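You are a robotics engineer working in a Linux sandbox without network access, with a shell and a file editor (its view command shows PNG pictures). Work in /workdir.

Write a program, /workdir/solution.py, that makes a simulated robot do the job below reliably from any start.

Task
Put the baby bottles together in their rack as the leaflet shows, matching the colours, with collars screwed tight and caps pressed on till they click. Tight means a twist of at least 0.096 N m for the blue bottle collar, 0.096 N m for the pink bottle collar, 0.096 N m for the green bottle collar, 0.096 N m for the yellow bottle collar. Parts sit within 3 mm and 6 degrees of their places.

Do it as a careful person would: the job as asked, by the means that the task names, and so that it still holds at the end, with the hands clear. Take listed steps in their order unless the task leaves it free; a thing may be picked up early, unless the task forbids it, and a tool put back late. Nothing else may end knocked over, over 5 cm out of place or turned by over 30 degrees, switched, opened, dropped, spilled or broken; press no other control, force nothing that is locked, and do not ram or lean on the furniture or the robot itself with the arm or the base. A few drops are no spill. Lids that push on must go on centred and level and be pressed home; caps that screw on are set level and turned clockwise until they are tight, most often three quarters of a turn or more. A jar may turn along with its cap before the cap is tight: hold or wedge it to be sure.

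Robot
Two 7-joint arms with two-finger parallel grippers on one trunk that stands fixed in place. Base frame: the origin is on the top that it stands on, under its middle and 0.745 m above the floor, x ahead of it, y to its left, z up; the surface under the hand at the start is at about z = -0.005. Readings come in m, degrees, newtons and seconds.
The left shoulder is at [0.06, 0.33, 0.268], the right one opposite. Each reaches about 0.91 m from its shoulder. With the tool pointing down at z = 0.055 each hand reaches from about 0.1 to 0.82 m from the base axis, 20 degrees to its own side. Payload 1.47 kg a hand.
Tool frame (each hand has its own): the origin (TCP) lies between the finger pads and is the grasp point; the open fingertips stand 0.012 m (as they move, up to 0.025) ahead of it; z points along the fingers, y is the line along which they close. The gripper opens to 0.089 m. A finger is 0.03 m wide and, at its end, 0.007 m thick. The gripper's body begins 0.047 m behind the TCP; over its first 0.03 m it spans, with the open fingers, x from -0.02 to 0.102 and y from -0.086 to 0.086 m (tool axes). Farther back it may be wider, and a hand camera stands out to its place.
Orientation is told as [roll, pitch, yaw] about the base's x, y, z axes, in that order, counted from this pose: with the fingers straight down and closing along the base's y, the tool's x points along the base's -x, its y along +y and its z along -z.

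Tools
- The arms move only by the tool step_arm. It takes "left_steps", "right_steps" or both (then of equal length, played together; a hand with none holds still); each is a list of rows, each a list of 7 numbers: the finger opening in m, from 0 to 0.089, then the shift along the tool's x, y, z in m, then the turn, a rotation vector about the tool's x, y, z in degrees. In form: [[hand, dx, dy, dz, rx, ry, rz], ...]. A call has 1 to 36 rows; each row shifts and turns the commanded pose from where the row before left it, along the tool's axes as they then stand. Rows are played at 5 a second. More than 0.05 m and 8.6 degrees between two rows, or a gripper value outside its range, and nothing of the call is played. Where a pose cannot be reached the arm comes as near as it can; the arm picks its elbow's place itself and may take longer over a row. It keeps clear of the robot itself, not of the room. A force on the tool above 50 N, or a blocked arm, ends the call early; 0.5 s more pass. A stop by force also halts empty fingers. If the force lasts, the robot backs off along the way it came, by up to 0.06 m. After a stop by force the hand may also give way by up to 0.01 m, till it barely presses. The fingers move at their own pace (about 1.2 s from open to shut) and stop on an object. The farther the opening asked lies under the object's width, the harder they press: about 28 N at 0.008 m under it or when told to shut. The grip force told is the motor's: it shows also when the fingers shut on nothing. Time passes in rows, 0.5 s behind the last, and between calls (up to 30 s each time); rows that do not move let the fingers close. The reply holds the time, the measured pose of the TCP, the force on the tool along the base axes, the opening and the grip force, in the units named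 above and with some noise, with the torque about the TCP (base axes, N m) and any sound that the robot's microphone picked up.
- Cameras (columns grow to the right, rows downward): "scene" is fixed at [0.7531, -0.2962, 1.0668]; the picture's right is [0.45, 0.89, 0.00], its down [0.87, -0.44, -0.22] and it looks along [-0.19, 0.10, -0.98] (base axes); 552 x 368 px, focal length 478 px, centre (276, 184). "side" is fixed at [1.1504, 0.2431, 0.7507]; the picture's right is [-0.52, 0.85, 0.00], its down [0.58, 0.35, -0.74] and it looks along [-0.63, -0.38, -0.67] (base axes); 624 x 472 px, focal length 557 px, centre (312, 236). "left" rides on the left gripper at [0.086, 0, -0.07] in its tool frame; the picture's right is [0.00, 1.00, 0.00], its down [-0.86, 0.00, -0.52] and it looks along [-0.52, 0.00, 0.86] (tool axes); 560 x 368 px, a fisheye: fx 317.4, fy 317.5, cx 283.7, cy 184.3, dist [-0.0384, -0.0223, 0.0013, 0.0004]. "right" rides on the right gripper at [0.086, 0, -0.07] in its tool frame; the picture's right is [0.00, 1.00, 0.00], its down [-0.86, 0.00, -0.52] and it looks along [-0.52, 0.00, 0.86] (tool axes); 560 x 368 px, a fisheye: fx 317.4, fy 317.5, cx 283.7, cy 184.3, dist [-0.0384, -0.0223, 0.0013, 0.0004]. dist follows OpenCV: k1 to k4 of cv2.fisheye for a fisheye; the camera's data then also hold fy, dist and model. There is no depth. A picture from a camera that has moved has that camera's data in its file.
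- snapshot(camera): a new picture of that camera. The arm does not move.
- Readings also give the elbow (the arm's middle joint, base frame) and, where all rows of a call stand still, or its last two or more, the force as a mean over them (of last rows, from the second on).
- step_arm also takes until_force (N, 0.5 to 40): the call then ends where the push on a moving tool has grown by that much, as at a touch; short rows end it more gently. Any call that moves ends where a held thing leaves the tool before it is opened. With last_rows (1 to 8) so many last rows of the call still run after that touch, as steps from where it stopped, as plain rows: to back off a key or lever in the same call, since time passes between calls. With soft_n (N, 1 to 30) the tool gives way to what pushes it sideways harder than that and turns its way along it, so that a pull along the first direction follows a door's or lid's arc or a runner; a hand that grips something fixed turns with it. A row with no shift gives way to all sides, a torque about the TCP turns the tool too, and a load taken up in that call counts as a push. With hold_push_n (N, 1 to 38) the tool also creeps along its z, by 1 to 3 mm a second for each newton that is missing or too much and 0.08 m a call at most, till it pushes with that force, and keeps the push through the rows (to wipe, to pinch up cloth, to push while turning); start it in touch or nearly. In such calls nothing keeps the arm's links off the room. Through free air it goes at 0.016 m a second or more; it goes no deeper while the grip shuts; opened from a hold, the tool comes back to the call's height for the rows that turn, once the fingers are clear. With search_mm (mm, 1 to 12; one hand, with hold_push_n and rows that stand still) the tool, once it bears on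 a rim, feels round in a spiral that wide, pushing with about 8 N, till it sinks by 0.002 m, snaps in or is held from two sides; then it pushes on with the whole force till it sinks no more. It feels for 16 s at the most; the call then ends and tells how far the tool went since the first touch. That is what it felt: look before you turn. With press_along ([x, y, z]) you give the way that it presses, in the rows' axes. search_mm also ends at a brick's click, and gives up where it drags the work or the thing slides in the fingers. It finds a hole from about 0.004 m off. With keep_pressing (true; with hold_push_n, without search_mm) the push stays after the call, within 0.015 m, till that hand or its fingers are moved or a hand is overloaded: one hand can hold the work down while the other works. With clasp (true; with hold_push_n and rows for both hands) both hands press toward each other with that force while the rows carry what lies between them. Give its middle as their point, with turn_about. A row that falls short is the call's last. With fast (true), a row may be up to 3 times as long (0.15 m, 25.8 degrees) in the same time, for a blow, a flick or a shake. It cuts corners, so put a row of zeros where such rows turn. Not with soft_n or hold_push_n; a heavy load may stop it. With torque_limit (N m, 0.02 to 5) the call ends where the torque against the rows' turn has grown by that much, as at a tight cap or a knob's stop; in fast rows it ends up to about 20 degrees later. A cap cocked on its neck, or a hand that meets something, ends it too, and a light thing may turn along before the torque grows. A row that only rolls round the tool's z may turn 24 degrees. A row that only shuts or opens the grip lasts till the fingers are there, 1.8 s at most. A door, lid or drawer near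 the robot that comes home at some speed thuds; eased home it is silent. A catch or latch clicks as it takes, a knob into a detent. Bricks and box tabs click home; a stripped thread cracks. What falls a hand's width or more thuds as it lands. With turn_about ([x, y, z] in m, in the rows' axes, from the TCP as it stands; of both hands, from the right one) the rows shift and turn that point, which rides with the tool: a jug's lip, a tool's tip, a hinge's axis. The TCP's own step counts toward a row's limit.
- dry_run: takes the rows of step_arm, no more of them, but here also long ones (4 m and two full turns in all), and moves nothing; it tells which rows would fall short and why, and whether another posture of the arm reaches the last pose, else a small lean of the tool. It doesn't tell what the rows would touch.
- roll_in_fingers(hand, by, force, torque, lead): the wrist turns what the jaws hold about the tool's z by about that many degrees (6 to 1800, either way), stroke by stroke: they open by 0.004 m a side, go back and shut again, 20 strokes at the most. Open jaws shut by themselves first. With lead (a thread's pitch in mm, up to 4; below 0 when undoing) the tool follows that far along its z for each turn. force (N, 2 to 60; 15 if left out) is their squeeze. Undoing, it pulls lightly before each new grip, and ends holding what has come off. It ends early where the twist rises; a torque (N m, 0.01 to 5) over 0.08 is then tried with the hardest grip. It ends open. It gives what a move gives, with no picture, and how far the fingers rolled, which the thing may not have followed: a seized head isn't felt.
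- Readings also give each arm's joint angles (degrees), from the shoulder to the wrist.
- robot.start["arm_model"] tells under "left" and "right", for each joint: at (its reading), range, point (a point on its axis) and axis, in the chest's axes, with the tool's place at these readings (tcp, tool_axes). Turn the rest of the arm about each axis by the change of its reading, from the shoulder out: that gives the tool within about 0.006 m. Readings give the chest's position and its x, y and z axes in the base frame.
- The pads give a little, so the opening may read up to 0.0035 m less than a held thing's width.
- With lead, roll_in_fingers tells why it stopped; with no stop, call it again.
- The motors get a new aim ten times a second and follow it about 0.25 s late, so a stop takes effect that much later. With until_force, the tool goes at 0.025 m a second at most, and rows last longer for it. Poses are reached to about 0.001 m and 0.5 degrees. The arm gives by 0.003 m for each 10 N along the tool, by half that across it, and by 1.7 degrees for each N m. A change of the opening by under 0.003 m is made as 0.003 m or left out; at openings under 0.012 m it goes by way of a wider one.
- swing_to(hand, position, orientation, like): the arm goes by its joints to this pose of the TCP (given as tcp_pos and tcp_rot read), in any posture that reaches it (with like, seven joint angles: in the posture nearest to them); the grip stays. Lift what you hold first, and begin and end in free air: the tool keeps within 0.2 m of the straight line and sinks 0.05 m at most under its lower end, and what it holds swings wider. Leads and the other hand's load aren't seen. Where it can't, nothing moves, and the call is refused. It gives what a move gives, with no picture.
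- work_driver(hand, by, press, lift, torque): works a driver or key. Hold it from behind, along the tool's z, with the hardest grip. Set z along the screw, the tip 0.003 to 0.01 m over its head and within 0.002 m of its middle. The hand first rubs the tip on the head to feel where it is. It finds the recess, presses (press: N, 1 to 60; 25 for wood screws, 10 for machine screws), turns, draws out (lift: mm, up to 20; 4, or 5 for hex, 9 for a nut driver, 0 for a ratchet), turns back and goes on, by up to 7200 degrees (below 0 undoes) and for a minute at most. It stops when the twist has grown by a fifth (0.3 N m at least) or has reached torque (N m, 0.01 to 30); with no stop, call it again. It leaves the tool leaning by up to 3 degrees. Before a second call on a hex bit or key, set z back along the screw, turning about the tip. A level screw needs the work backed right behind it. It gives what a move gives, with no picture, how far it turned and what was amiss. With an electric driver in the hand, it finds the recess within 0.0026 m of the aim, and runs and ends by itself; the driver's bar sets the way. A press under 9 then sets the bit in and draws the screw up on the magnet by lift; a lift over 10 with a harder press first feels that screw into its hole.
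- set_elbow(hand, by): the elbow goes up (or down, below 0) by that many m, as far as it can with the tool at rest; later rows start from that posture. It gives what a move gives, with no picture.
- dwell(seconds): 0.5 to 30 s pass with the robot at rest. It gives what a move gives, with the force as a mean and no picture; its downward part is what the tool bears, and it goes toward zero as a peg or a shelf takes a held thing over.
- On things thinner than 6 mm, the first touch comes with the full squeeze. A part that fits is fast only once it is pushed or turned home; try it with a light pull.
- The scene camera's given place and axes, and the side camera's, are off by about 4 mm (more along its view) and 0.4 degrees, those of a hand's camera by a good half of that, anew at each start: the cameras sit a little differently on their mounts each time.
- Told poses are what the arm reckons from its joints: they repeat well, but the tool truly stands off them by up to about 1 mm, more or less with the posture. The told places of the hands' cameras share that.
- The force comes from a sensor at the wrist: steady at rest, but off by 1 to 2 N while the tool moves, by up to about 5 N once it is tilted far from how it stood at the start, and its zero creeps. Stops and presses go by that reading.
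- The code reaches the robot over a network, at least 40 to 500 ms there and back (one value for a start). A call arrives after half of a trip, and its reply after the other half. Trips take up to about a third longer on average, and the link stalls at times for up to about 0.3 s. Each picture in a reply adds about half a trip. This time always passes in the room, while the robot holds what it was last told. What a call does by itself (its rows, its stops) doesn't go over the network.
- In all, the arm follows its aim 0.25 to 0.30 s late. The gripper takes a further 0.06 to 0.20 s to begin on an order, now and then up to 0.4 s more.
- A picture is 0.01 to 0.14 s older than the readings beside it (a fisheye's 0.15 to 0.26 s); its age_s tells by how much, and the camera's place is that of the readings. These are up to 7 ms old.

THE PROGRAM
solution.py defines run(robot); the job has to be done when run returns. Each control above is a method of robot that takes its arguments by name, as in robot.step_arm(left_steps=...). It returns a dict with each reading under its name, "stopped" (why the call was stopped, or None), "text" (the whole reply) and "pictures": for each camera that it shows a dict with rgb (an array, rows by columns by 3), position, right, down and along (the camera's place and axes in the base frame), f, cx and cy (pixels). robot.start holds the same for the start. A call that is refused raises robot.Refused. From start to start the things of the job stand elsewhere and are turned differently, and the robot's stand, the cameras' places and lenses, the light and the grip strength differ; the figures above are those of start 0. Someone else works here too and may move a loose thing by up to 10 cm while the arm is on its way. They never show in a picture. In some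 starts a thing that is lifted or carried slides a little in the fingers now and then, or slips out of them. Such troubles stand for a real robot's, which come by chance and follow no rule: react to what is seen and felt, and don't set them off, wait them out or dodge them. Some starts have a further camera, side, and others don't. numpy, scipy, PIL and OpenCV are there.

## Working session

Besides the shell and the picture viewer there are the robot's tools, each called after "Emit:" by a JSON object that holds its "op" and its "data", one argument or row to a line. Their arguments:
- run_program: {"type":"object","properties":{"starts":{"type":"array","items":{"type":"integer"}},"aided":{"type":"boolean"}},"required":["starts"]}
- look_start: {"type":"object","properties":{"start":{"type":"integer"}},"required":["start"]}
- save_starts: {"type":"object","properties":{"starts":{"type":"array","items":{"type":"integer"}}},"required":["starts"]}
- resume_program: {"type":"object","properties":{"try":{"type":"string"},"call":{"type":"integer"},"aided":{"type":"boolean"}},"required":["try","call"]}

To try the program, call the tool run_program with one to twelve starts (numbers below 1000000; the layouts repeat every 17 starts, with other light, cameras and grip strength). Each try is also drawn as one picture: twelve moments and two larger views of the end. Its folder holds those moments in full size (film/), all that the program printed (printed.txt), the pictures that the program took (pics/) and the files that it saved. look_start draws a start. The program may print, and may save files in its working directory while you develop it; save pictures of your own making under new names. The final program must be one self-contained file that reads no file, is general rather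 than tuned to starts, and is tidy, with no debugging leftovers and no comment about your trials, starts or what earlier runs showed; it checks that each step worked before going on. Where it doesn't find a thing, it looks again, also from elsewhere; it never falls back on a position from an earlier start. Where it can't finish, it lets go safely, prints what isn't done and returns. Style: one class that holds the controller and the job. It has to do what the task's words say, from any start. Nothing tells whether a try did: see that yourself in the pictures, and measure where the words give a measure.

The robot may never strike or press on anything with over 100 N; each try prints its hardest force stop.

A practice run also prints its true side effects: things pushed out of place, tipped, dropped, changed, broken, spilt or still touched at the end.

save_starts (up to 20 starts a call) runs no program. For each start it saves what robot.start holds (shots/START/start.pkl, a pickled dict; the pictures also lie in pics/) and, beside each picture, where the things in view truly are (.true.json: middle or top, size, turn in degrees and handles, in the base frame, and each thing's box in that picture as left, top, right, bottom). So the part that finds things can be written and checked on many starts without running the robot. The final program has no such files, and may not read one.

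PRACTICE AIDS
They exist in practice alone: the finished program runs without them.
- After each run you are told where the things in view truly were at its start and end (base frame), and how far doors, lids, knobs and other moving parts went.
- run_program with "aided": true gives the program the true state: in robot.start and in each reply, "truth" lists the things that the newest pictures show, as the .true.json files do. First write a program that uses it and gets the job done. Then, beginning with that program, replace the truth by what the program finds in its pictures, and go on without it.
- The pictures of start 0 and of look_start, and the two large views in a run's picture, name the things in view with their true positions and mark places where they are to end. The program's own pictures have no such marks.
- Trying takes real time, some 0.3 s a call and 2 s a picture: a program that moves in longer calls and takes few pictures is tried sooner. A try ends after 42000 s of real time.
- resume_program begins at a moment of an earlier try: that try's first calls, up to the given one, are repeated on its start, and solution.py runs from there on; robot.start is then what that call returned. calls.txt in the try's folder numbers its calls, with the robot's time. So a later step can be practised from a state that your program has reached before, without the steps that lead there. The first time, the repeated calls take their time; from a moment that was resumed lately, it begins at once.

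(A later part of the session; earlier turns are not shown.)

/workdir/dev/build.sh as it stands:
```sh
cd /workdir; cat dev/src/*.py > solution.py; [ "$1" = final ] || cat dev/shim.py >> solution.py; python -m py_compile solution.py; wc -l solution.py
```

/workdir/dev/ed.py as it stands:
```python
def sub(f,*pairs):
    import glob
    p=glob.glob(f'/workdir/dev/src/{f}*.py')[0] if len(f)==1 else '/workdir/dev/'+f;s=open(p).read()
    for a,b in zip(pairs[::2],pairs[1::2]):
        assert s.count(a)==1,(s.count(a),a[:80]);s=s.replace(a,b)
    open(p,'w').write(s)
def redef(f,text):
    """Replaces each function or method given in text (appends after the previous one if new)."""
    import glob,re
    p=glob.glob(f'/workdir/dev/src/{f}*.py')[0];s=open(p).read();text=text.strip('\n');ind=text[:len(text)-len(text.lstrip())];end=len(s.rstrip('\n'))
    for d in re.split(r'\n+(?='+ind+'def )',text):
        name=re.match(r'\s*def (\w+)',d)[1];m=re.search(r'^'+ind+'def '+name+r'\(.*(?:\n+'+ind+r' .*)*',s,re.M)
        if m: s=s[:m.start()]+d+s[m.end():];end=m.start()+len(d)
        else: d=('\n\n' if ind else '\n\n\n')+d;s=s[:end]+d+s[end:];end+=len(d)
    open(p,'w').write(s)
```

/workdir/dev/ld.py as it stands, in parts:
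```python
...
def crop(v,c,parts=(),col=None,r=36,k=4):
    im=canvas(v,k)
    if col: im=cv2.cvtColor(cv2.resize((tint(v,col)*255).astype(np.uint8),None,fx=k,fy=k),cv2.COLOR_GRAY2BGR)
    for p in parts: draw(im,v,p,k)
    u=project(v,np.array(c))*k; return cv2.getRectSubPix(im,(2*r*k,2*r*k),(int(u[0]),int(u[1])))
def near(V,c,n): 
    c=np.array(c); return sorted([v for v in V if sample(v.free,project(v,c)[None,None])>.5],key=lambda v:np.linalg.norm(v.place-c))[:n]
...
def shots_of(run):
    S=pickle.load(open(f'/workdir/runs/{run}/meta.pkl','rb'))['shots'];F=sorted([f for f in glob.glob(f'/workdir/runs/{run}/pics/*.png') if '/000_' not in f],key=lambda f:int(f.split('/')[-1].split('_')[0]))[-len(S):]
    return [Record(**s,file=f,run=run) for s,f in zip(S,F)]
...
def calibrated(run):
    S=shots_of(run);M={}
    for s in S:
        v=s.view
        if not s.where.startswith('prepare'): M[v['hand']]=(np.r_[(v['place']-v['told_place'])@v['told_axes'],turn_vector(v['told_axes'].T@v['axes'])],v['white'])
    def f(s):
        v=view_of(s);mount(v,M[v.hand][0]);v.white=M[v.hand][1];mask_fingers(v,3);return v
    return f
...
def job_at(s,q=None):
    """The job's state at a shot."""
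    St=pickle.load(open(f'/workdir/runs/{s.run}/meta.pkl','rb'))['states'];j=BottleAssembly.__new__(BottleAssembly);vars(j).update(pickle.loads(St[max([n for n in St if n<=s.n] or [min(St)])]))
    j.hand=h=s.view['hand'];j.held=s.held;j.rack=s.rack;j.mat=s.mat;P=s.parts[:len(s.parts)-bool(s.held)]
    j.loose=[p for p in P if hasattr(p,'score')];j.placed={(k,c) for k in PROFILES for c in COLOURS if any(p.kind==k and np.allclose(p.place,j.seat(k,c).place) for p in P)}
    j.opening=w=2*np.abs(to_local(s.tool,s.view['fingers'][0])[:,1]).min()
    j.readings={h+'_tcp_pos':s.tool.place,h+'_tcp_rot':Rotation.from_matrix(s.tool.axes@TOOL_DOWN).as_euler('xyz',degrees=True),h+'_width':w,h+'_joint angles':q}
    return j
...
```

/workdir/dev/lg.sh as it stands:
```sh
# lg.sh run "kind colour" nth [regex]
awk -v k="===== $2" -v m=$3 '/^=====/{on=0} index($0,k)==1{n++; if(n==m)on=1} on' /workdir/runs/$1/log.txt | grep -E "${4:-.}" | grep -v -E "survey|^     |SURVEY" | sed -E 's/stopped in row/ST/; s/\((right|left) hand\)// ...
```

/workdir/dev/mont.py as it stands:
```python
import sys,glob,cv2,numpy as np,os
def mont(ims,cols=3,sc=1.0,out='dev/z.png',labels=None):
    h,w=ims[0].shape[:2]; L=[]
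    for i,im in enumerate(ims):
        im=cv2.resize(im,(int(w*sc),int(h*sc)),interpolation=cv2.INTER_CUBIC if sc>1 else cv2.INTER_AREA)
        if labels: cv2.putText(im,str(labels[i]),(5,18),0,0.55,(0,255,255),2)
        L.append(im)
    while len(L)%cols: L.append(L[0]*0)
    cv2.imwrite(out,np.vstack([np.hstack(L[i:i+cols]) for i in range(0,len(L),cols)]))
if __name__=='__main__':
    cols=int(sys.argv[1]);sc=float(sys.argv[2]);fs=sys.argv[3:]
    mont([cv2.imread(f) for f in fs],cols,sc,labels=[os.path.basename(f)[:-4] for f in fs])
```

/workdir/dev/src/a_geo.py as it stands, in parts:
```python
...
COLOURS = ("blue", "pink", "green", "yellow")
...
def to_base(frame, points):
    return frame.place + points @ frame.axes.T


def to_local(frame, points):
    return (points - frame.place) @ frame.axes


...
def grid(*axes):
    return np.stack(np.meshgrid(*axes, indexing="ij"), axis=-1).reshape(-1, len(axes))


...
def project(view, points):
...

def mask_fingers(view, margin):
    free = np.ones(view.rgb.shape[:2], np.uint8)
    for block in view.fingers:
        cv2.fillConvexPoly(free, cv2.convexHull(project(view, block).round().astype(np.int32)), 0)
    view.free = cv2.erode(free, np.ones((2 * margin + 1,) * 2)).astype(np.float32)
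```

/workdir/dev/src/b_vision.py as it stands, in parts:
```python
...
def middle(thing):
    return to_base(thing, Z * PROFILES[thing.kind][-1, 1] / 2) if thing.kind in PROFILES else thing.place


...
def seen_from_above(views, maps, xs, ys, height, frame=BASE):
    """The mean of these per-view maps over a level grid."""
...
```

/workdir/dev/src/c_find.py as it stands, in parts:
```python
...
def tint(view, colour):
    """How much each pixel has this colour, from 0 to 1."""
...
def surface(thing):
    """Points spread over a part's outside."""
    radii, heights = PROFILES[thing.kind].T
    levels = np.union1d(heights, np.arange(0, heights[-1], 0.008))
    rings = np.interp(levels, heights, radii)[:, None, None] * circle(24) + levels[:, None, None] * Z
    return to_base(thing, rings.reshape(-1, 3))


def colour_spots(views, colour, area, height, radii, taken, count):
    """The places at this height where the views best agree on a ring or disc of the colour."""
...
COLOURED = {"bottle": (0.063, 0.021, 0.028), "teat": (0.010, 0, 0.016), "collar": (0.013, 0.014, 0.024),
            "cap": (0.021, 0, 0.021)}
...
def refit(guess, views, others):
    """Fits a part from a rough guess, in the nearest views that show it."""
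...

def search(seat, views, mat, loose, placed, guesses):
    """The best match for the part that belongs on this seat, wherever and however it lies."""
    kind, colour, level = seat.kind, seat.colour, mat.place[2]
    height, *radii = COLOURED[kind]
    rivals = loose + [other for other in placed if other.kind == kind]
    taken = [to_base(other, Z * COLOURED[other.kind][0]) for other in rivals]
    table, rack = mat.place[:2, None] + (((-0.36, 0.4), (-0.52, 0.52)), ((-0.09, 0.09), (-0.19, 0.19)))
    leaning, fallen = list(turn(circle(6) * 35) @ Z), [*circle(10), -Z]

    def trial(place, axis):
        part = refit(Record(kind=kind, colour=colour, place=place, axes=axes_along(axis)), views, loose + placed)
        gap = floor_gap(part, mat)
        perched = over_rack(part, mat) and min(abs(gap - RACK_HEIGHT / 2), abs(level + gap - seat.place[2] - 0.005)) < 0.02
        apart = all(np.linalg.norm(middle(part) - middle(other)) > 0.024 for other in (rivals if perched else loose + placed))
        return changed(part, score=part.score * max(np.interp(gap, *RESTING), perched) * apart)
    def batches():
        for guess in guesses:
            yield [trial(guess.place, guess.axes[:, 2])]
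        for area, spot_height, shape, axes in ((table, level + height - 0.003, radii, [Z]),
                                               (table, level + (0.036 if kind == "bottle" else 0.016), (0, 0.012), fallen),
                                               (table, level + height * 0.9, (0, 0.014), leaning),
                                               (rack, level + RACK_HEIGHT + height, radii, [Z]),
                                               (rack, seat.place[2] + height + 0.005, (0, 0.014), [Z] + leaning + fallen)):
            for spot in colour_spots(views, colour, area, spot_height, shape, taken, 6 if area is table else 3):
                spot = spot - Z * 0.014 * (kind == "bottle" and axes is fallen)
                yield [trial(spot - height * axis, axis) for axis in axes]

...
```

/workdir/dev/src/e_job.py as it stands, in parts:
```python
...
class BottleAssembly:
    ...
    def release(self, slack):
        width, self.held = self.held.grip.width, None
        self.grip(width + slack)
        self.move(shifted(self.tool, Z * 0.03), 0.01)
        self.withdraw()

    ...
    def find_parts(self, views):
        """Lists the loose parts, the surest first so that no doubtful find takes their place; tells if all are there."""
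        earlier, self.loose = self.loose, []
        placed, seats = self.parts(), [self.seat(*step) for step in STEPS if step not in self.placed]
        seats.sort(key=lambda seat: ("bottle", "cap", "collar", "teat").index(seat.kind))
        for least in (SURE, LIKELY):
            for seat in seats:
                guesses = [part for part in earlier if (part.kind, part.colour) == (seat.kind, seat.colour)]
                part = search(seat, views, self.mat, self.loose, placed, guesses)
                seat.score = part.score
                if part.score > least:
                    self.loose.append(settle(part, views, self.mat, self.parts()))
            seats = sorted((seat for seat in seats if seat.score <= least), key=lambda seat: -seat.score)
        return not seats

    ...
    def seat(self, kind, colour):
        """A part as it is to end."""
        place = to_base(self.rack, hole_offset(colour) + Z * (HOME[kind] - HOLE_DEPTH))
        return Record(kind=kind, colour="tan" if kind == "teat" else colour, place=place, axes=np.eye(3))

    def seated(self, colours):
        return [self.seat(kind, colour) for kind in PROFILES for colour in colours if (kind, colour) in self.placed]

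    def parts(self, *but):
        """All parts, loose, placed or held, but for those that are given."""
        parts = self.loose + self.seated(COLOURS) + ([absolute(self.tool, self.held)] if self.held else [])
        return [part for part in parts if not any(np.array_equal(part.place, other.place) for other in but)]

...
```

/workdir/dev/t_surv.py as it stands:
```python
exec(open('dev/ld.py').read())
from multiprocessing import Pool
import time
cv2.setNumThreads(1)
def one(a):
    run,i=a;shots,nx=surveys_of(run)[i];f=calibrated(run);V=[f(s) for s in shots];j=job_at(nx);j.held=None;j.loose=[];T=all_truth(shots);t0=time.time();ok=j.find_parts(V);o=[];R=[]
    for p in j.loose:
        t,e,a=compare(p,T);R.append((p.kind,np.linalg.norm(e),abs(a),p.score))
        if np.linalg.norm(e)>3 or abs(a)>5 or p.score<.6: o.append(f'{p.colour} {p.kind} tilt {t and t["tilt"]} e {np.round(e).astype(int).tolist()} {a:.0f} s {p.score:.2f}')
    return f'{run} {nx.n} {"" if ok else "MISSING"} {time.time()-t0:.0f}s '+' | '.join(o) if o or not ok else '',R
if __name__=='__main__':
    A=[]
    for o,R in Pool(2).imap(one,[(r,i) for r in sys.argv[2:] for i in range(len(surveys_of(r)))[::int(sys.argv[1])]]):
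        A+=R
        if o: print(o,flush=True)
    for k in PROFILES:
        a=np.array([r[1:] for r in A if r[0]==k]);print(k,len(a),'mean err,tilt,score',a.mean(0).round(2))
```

```bash
cd /workdir && cat > dev/chk.py <<'E'
import sys,re,glob
for d in sorted(glob.glob(f'/workdir/runs/{sys.argv[1]}*')):
    L=open(d+'/log.txt').read();o=[];parts=re.split(r'^===== ',L,flags=re.M)
    for p in parts[1:]:
        k,c=p.split()[:2]
        if k=='collar':
            t=re.findall(r'screw\.tighten\.twist [lr] .*Tz (\S+) (.*)',p);n=len(re.findall(r'screw\.twist [lr] ',p))
            if t: o.append(f'{n}:'+','.join('T' if 'torque grew' in b else a for a,b in t))
        if k=='cap':
            t=re.findall(r'press\.push .*F \[.*?, (\S+)\] Tz(.*)',p)
            if t: o.append(','.join(a[:2]+('s' if 'snap' in b else '') for a,b in t))
    R=[[float(x) for x in m.split()] for m in re.findall(r'see_place rack \[(.*?)\]',L)]
    F=max(sum(float(x)**2 for x in m.split(','))**.5 for m in re.findall(r' F \[(.*?)\]',L))
    low=lambda w:min([float(x) for x in re.findall(w+r'.*score (\S+)',L)] or [9])
    print(d.split('/')[-1],' '.join(o),f'| rack moved {1000*((R[0][0]-R[-1][0])**2+(R[0][1]-R[-1][1])**2)**.5:.0f} Fmax {F:.0f} searches {len(re.findall(r" put_in [lr] ",L))} asides {L.count("put_aside.release.grip")}',
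      'low',*[f'{n}{low(w):.2f}' for n,w in (('rack','see_place rack'),('bot','see_place bottle'),('ex','fit examine'),('fol','fit follow'))],*[w.upper() for w in('leant','crack','Traceback') if w in L])
E
python dev/chk.py 022; W=170 sh dev/lg.sh 022_start102 "cap blue" 2 | grep -v "fit follow" | tail -14;  W=170 sh dev/lg.sh 022_start107 "teat pink" 1 | grep -v "fit follow" | tail -6;  awk '/^===== bottle yellow/{on=1} /^===== teat/{on=0} on' runs/022_start108/log.txt | grep -E "bottle yellow|MISHAP|SURVEY" | cut -c1-120 | grep -v "fit see\|=> fol" | head -30
```

```text
770 pick.use.park.travel.swing l [.3595 .5201 .3497] [0.0 -0.1 -159.9] F [0.6 -0.2 0.3] Tz -.04 w .0883 0.1 
771 pick.grip r [.3604 -.5196 .3501] [-0.1 0.1 159.9] F [-0.6 0.1 -0.7] Tz 0.0 w .068 0.1 
772 pick.travel.swing r [.6044 -.2731 .22] [0.3 47.2 76.3] F [-0.9 -0.4 -0.8] Tz .11 w .068 0.0 
 => follow cap blue [ .584 -.3558 .0329] tilt 122.5 score .86
775 pick.approach.move r [.5921 -.325 .1001] [0.0 47.7 76.0] F [-0.6 -0.1 -0.9] Tz .09 w .068 0.0 
 => follow cap blue [ .5838 -.3563 .0329] tilt 122.7 score .78
778 pick.approach.move r [.5862 -.3478 .0455] [-0.3 47.2 76.2] F [-0.6 0.0 -0.9] Tz .09 w .068 0.0 
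 => follow cap blue [ .5836 -.3567 .0329] tilt 122.6 score .66
781 pick.grip r [.5863 -.3476 .0457] [-0.3 47.3 76.2] F [-1.4 -0.2 1.5] Tz .07 w .0424 12.9 
782 pick.move r [.5876 -.34 .0627] [-0.3 47.2 76.2] F [-0.2 0.0 -1.0] Tz .04 w .0424 13.5 
783 pick.move r [.6017 -.2846 .1945] [-0.2 47.0 76.2] F [-0.6 -0.1 -0.8] Tz .07 w .0375 0.1 ST 6 : the held thing left the tool
MISHAP it slipped out of the fingers
784 free_hand.grip r [.6016 -.2847 .1943] [-0.2 47.1 76.3] F [-0.6 -0.1 -0.7] Tz .08 w .0497 0.0 
785 free_hand.withdraw.move r [.6024 -.2822 .2081] [-0.2 47.0 76.2] F [-0.8 -0.3 -0.9] Tz 0.1 w .0497 0.1 
 => follow teat tan [ .586 -.1012 .0274] tilt 0.0 score .75
275 pick.grip r [.5862 -.1007 .0404] [0.0 0.0 -164.1] F [-0.5 -0.1 0.9] Tz .01 w .0194 14.4 
276 pick.move r [.5865 -.1007 .061] [0.0 0.1 -164.1] F [-0.5 -0.1 0.3] Tz .01 w .0151 0.0 ST 5 : the held thing left the tool
MISHAP it slipped out of the fingers
277 free_hand.grip r [.5865 -.1007 .0609] [0.0 0.1 -164.1] F [-0.6 0.1 0.1] Tz 0.0 w .0274 0.0 
278 free_hand.withdraw.move r [.5865 -.1006 .2066] [0.0 0.1 -164.1] F [-0.4 -0.5 0.6] Tz .01 w .0274 0.0 
===== bottle yellow call 199
PLAN right bottle yellow [ 0.3722 -0.3602  0.018 ] tilt 90.8 score 0.82 lean 60 cost 148 room 0.0180 direct False
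    fit follow bottle yellow [ 0.3718 -0.3596  0.018 ] tilt 90.8 score 0.50
    fit follow bottle yellow [ 0.3718 -0.36    0.0176] tilt 90.4 score 0.74
    fit follow bottle yellow [ 0.3717 -0.36    0.0179] tilt 90.7 score 0.56
    fit follow bottle yellow [ 0.3727 -0.3597  0.0179] tilt 90.7 score 0.57
    fit follow bottle yellow [ 0.3719 -0.3599  0.0181] tilt 89.9 score 0.70
    fit follow bottle yellow [ 0.3719 -0.3599  0.0181] tilt 89.8 score 0.55
    fit follow bottle yellow [ 0.3721 -0.3596  0.0181] tilt 89.8 score 0.43
    fit follow bottle yellow [ 0.3717 -0.3598  0.0183] tilt 89.6 score 0.71
    fit follow bottle yellow [ 0.3715 -0.3599  0.0183] tilt 89.6 score 0.54
SURVEY True rack  [0.5018 0.0418 0.0279] tilt 0.0 score 0.78 yaw 3.31 [(array([ 0.0026,  0.0003, -0.0026, -0.0915,  0.09
     bottle yellow [ 0.5929 -0.0448  0.0514] tilt 0.0 score 0.78
PLAN left bottle yellow [ 0.5929 -0.0448  0.0514] tilt 0.0 score 0.78 lean 0 cost 0 room 0.0180 direct True
    fit follow bottle yellow [ 0.5922 -0.0454  0.0514] tilt 0.0 score 0.89
    fit follow bottle yellow [ 0.5926 -0.0449  0.0517] tilt 0.2 score 0.79
    fit follow bottle yellow [ 0.5922 -0.0454  0.0514] tilt 0.0 score 0.89
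    fit follow bottle yellow [ 0.5911 -0.0452  0.0514] tilt 0.0 score 0.10
MISHAP it is no longer where it was
SURVEY False rack  [0.5016 0.0419 0.0279] tilt 0.0 score 0.81 yaw 3.29 [(array([ 0.0026,  0.0003, -0.0026, -0.0915,  0.0
SURVEY False rack  [0.5015 0.042  0.0279] tilt 0.0 score 0.80 yaw 3.29 [(array([ 0.0026,  0.0003, -0.0026, -0.0915,  0.0
===== bottle yellow call 326
MISHAP it is not to be seen
SURVEY True rack  [0.5016 0.042  0.0279] tilt 0.0 score 0.80 yaw 3.29 [(array([ 0.0026,  0.0003, -0.0026, -0.0915,  0.09
     bottle yellow [ 0.6409 -0.0129  0.0514] tilt 0.0 score 0.85
===== bottle yellow call 353
PLAN right bottle yellow [ 0.6409 -0.0129  0.0514] tilt 0.0 score 0.85 lean 0 cost 0 room 0.0180 direct True
    fit follow bottle yellow [ 0.6411 -0.0128  0.0514] tilt 0.0 score 0.89
    fit follow bottle yellow [ 0.6412 -0.0127  0.052 ] tilt 0.2 score 0.90
    fit follow bottle yellow [ 0.6411 -0.0128  0.0514] tilt 0.0 score 0.89Traceback (most recent call last):
  File "/workdir/dev/chk.py", line 15, in <module>
    print(d.split('/')[-1],' '.join(o),f'| rack moved {1000*((R[0][0]-R[-1][0])**2+(R[0][1]-R[-1][1])**2)**.5:.0f} Fmax {F:.0f} searches {len(re.findall(r" put_in [lr] ",L))} asides {L.count("put_aside.release.grip")}',
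                                                              ~^^^
IndexError: list index out of range
```

```bash
cd /workdir && export OMP_NUM_THREADS=1 OPENBLAS_NUM_THREADS=1 && sed -i 's/see_place rack \\\[/see_place rack +\\[/' dev/chk.py; python dev/chk.py 022; cat > dev/a.py <<'E'
exec(open('dev/ld.py').read())
run='022_start108';S=shots_of(run);f=calibrated(run)
print([(s.n,s.where) for s in S if 245<s.n<356])
E
python dev/a.py
```

```text
022_start102 3:T 3:T 3:0.02,T 3:T 25s 25s 25s 24s | rack moved 2 Fmax 26 searches 0 asides 3 low rack0.58 bot0.43 ex0.66 fol0.38
022_start103 3:T 3:T 3:T 4:T 26s 25s 25s 24s | rack moved 2 Fmax 26 searches 1 asides 0 low rack0.54 bot0.42 ex0.67 fol0.62
022_start104 3:T 3:0.0,T 3:0.02,T 3:T 25s 24s 25s 24s | rack moved 3 Fmax 25 searches 1 asides 0 low rack0.55 bot0.46 ex0.67 fol0.53
022_start105 3:T 4:T 3:T 4:T 24s 25,32s 25s 25s | rack moved 1 Fmax 33 searches 1 asides 0 low rack0.48 bot0.41 ex0.65 fol0.62
022_start106 3:T 3:T 3:T 3:T 24s 24s 24,32s 25s | rack moved 2 Fmax 33 searches 0 asides 3 low rack0.54 bot0.40 ex0.66 fol0.57
022_start107 3:0.02,T 3:T 3:T 3:T 25s 25s 25s 25s | rack moved 3 Fmax 26 searches 2 asides 1 low rack0.50 bot0.40 ex0.63 fol0.60
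022_start108 3:T 3:T 3:T 3:T 25s 25s 24s 24,33s | rack moved 2 Fmax 34 searches 1 asides 3 low rack0.48 bot0.43 ex0.64 fol0.10
022_start109 3:T 3:T 3:T 3:T 26s 25s 25s 25s | rack moved 2 Fmax 27 searches 0 asides 4 low rack0.51 bot0.38 ex0.67 fol0.10
[(247, 'survey.look_from'), (250, 'survey.look_from'), (254, 'pick'), (257, 'pick'), (261, 'survey'), (265, 'survey.look_from'), (268, 'survey.look_from'), (271, 'survey.look_from'), (274, 'survey.look_from'), (278, 'survey.look_from'), (281, 'survey.look_from'), (284, 'survey.look_from'), (287, 'survey.look_from'), (289, 'survey'), (292, 'survey.look_from'), (295, 'survey.look_from'), (298, 'survey.look_from'), (301, 'survey.look_from'), (304, 'survey.look_from'), (307, 'survey.look_from'), (311, 'survey.look_from'), (314, 'survey.look_from'), (317, 'survey.look_from'), (320, 'survey.look_from'), (323, 'survey.look_from'), (326, 'survey.look_from'), (328, 'survey'), (331, 'survey.look_from'), (334, 'survey.look_from'), (337, 'survey.look_from'), (340, 'survey.look_from'), (344, 'survey.look_from'), (347, 'survey.look_from'), (350, 'survey.look_from'), (353, 'survey.look_from')]
```

```bash
cd /workdir && export OMP_NUM_THREADS=1 OPENBLAS_NUM_THREADS=1 && cat > dev/a.py <<'E'
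exec(open('dev/ld.py').read())
run='022_start108';S=shots_of(run);f=calibrated(run);c=np.array([.6409,-.0129,.0514]);ims=[]
for a,b in ((261,287),(261,326),(328,353)):
    G=[s for s in S if a<=s.n<=b];V=[f(s) for s in G];j=job_at(G[0]);level=j.mat.place[2];area=j.mat.place[:2, None] + ((-0.36, 0.4), (-0.52, 0.52))
    print(np.array(colour_spots(V,'yellow',area,level+.06,(.021,.028),[],10))[:,:2].round(3).tolist())
    p=refit(Record(kind='bottle',colour='yellow',place=c-Z*.0495,axes=np.eye(3)),V,j.seated(COLOURS));print(p.score,middle(p))
    q=search(j.seat('bottle','yellow'),V,j.mat,[],j.seated(COLOURS),[]);print(q.score,q.score and middle(q))
    if a==261 and b==287:
        for v in near(V,c,6): ims.append(crop(v,c,[p],r=70,k=2))
        for v in near(V,c,6): ims.append(crop(v,c,[],col='yellow',r=70,k=2))
mont(ims,len(ims)//2,.8)
E
python dev/a.py
```

```text
[[0.464, 0.363], [0.62, 0.279], [0.456, 0.339], [0.3, 0.071], [0.304, 0.035], [0.276, 0.035], [0.284, 0.187], [0.32, 0.211], [0.44, 0.371], [0.628, 0.323]]
0.8300468755798197 [ 0.6405 -0.0135  0.0519]
0.426687341972961 [0.4565 0.3698 0.033 ]
[[0.456, 0.347], [0.62, 0.279], [0.464, 0.371], [0.3, 0.071], [0.288, 0.031], [0.284, 0.187], [0.32, 0.211], [0.644, -0.017], [0.436, 0.363], [0.464, 0.323]]
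0.8605226626390636 [ 0.6405 -0.0134  0.0514]
0.34141848286079757 [0.4442 0.3691 0.031 ]
[[0.46, 0.363], [0.62, 0.283], [0.452, 0.339], [0.304, 0.035], [0.3, 0.071], [0.284, 0.187], [0.644, -0.017], [0.32, 0.211], [0.276, 0.035], [0.276, 0.063]]
0.8809480983247517 [ 0.6412 -0.0127  0.0524]
0.8838273606629488 [ 0.6412 -0.0127  0.0524]
```

View /workdir/dev/z.png

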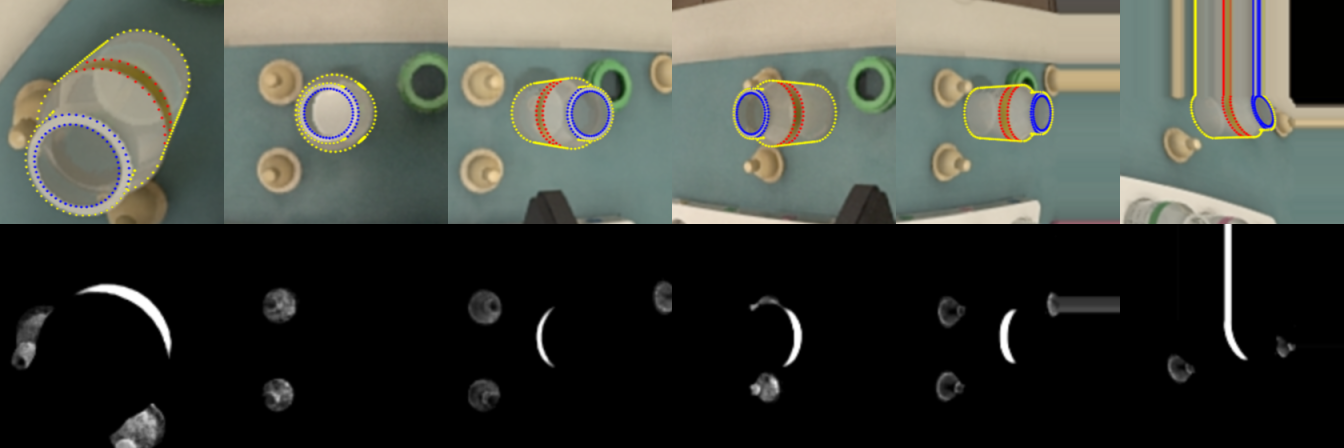

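```bash
cd /workdir && export OMP_NUM_THREADS=1 OPENBLAS_NUM_THREADS=1 && cp -r dev/src dev/bak/src_022 && cat > dev/b.py <<'E'
exec(open('dev/ed.py').read())
redef('a','''
def mask_fingers(view, margin):
    view.free = uncovered(view, view.fingers, margin)

def uncovered(view, clouds, margin):
    """A mask of what these clouds of points leave free in a view, less a margin in pixels."""
    free = np.ones(view.rgb.shape[:2], np.uint8)
    for cloud in clouds:
        if (ahead := to_local(view, cloud)[:, 2] > 0).any():
            cv2.fillConvexPoly(free, cv2.convexHull(project(view, cloud[ahead]).round().astype(np.int32)), 0)
    return cv2.erode(free, np.ones((2 * margin + 1,) * 2)).astype(np.float32)
''')
redef('c','''
def colour_spots(views, maps, area, height, radii, count):
    """The places at this height where the views' maps of a colour best agree on a ring or disc."""
    cell = 0.004
    xs, ys = (np.arange(*span, cell) for span in area)
    level = seen_from_above(views, maps, xs, ys, height)
    distance = np.linalg.norm(grid(*[np.arange(-12, 13) * cell] * 2), axis=1).reshape(25, 25)
    shape, around = (distance >= radii[0]) & (distance <= radii[1]), np.abs(distance - radii[1] - 0.012) < 0.005
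    scores = cv2.filter2D(level, -1, np.float32(shape / shape.sum() - around / around.sum())).ravel()
    places, spots = grid(xs, ys, [height]), []
    while len(spots) < count and scores.max() > 0.02:
        spots.append(places[scores.argmax()])
        scores[np.linalg.norm(places - spots[-1], axis=1) < 0.025] = 0
    return spots
''')
sub('c','def search(seat, views, mat, loose, placed, guesses):','def search(seat, views, mat, leaflet, loose, placed, guesses):',
'''    taken = [to_base(other, Z * COLOURED[other.kind][0]) for other in rivals]
''','''    known = [surface(other) for other in rivals]
    maps = [tint(view, colour) * uncovered(view, known, 2) * (0.3 + 0.7 * uncovered(view, [leaflet], 0)) for view in views]
''','colour_spots(views, colour, area, spot_height, shape, taken, 6 if area is table else 3)','colour_spots(views, maps, area, spot_height, shape, min(16, 60 // len(axes)))')
sub('e','search(seat, views, self.mat, self.loose','search(seat, views, self.mat, self.leaflet, self.loose','("bottle", "cap", "collar", "teat")','("cap", "collar", "bottle", "teat")')
E
python dev/b.py; cat > dev/a.py <<'E'
exec(open('dev/ld.py').read())
import time
run='022_start108';S=shots_of(run);f=calibrated(run);c=np.array([.6409,-.0129,.0514]);ims=[]
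v=f(S[5]);print([to_local(v,b)[:,2].min().round(3) for b in v.fingers])
_cs=colour_spots
def colour_spots(*a):
    R=_cs(*a)
    if a[4][0]>.02: print([i for i,p in enumerate(R) if np.linalg.norm((p-c)[:2])<.012],len(R))
    return R
for a,b in ((261,287),(261,326),(328,353)):
    G=[s for s in S if a<=s.n<=b];V=[f(s) for s in G];j=job_at(G[0]);t=time.time();print(j.find_parts(V),time.time()-t)
E
python dev/a.py; ls runs | tr '\n' ' '
```

```text
[np.float64(0.091), np.float64(0.071), np.float64(0.036), np.float64(0.038), np.float64(0.09), np.float64(0.07), np.float64(0.035), np.float64(0.038)]
[0] 16
True 18.13044786453247
[0] 16
True 9.924414873123169
[0] 16
True 17.934816122055054
002_start4 003_start0 004_start0 005_start0 006_start0 007_start0 008_start0 009_start0 010_start0 011_start0 012_start0 013_start0 013_start4 013_start6 014_start0 014_start1 014_start2 014_start3 014_start4 014_start5 014_start6 014_start7 014_start8 015_start0 016_start0 016_start1 016_start2 016_start3 016_start4 016_start6 017_start6 018_start6 019_start11 019_start13 019_start14 019_start15 019_start16 019_start6 019_start7 019_start9 020_start7 021_start10 021_start12 021_start14 021_start24 021_start32 021_start5 021_start8 021_start9 022_start102 022_start103 022_start104 022_start105 022_start106 022_start107 022_start108 022_start109 
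```

```bash
cd /workdir && export OMP_NUM_THREADS=1 OPENBLAS_NUM_THREADS=1 && (python dev/t_surv.py 3 019_start11 019_start13 019_start14 019_start15 019_start16 019_start6 019_start7 016_start0 016_start1 016_start2 016_start3 016_start4 2>&1; python dev/t_surv.py 99 021_start5 021_start8 021_start9 021_start10 021_start12 021_start24 021_start32 2>&1; python dev/t_surv2.py 5:70 5:1038 5:1275 8:1275 8:343 8:668 24:778 24:1560 14:182 14:480 14:801 14:844 9:108 9:443 9:1217 12:70 12:595 12:685 12:768 32:159 32:384 2>&1) > dev/o.txt; cat dev/o.txt
```

```text
Still running in the background as job /tmp/bash_jobs.1000/3ea52a7012c4 (pid 6871).
```

```bash
cd /workdir && cat dev/o.txt
```

```text
019_start13 276  14s tan teat tilt 0 e [-2, 0, -6] 3 s 0.77
019_start6 200  59s tan teat tilt 30 e [0, 0, -1] 10 s 0.58
019_start6 848  32s tan teat tilt 30 e [0, 0, 0] 5 s 0.64
016_start3 56  11s tan teat tilt 0 e [0, -3, 0] 0 s 0.58
bottle 61 mean err,tilt,score [0.72 0.19 0.8 ]
teat 70 mean err,tilt,score [1.01 0.55 0.8 ]
collar 76 mean err,tilt,score [0.77 0.19 0.88]
cap 79 mean err,tilt,score [0.92 0.44 0.87]
021_start8 56  58s tan teat tilt 0 e [0, -3, -1] 0 s 0.67
021_start9 94  115s tan teat tilt 0 e [0, 3, 0] 0 s 0.44 | blue bottle tilt 0 e [1, 0, 0] 0 s 0.58
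021_start24 56  20s green cap tilt 0 e [1, 3, 2] 3 s 0.95
bottle 28 mean err,tilt,score [1.07 0.03 0.78]
teat 28 mean err,tilt,score [1.29 0.18 0.79]
collar 28 mean err,tilt,score [1.16 0.36 0.87]
cap 28 mean err,tilt,score [1.15 0.49 0.87]
021_start5 70  7s 
021_start5 1038 MISSING 16s MISS blue bottle collar [0.261, 1.681, -0.732] 0
021_start5 1275 MISSING 19s MISS blue bottle collar [0.261, 1.681, -0.732] 0
021_start8 1275 MISSING 22s MISS green bottle cap [1.292, -0.291, -0.721] 95
021_start8 343  52s tan teat tilt 0 e [0, -1, -6] 13 s 0.64
021_start8 668  12s tan teat tilt 0 e [0, -5, -1] 0 s 0.54
021_start24 778  2s 
021_start24 1560  16s green cap tilt 123 e [1, 2, 3] -1 s 0.79
021_start14 182  10s 
021_start14 480  10s 
021_start14 801  36s 
021_start14 844  40s 
021_start9 108  125s tan teat tilt 0 e [1, 3, 0] 0 s 0.52
021_start9 443  55s tan teat tilt 0 e [0, 2, 0] 0 s 0.55
021_start9 1217  31s 
021_start12 70  11s 
021_start12 595  26s 
021_start12 685  24s 
021_start12 768  14s 
021_start32 159  11s 
021_start32 384  45s 
```

```bash
cd /workdir && sh dev/build.sh
```

```text
1466 solution.py
```

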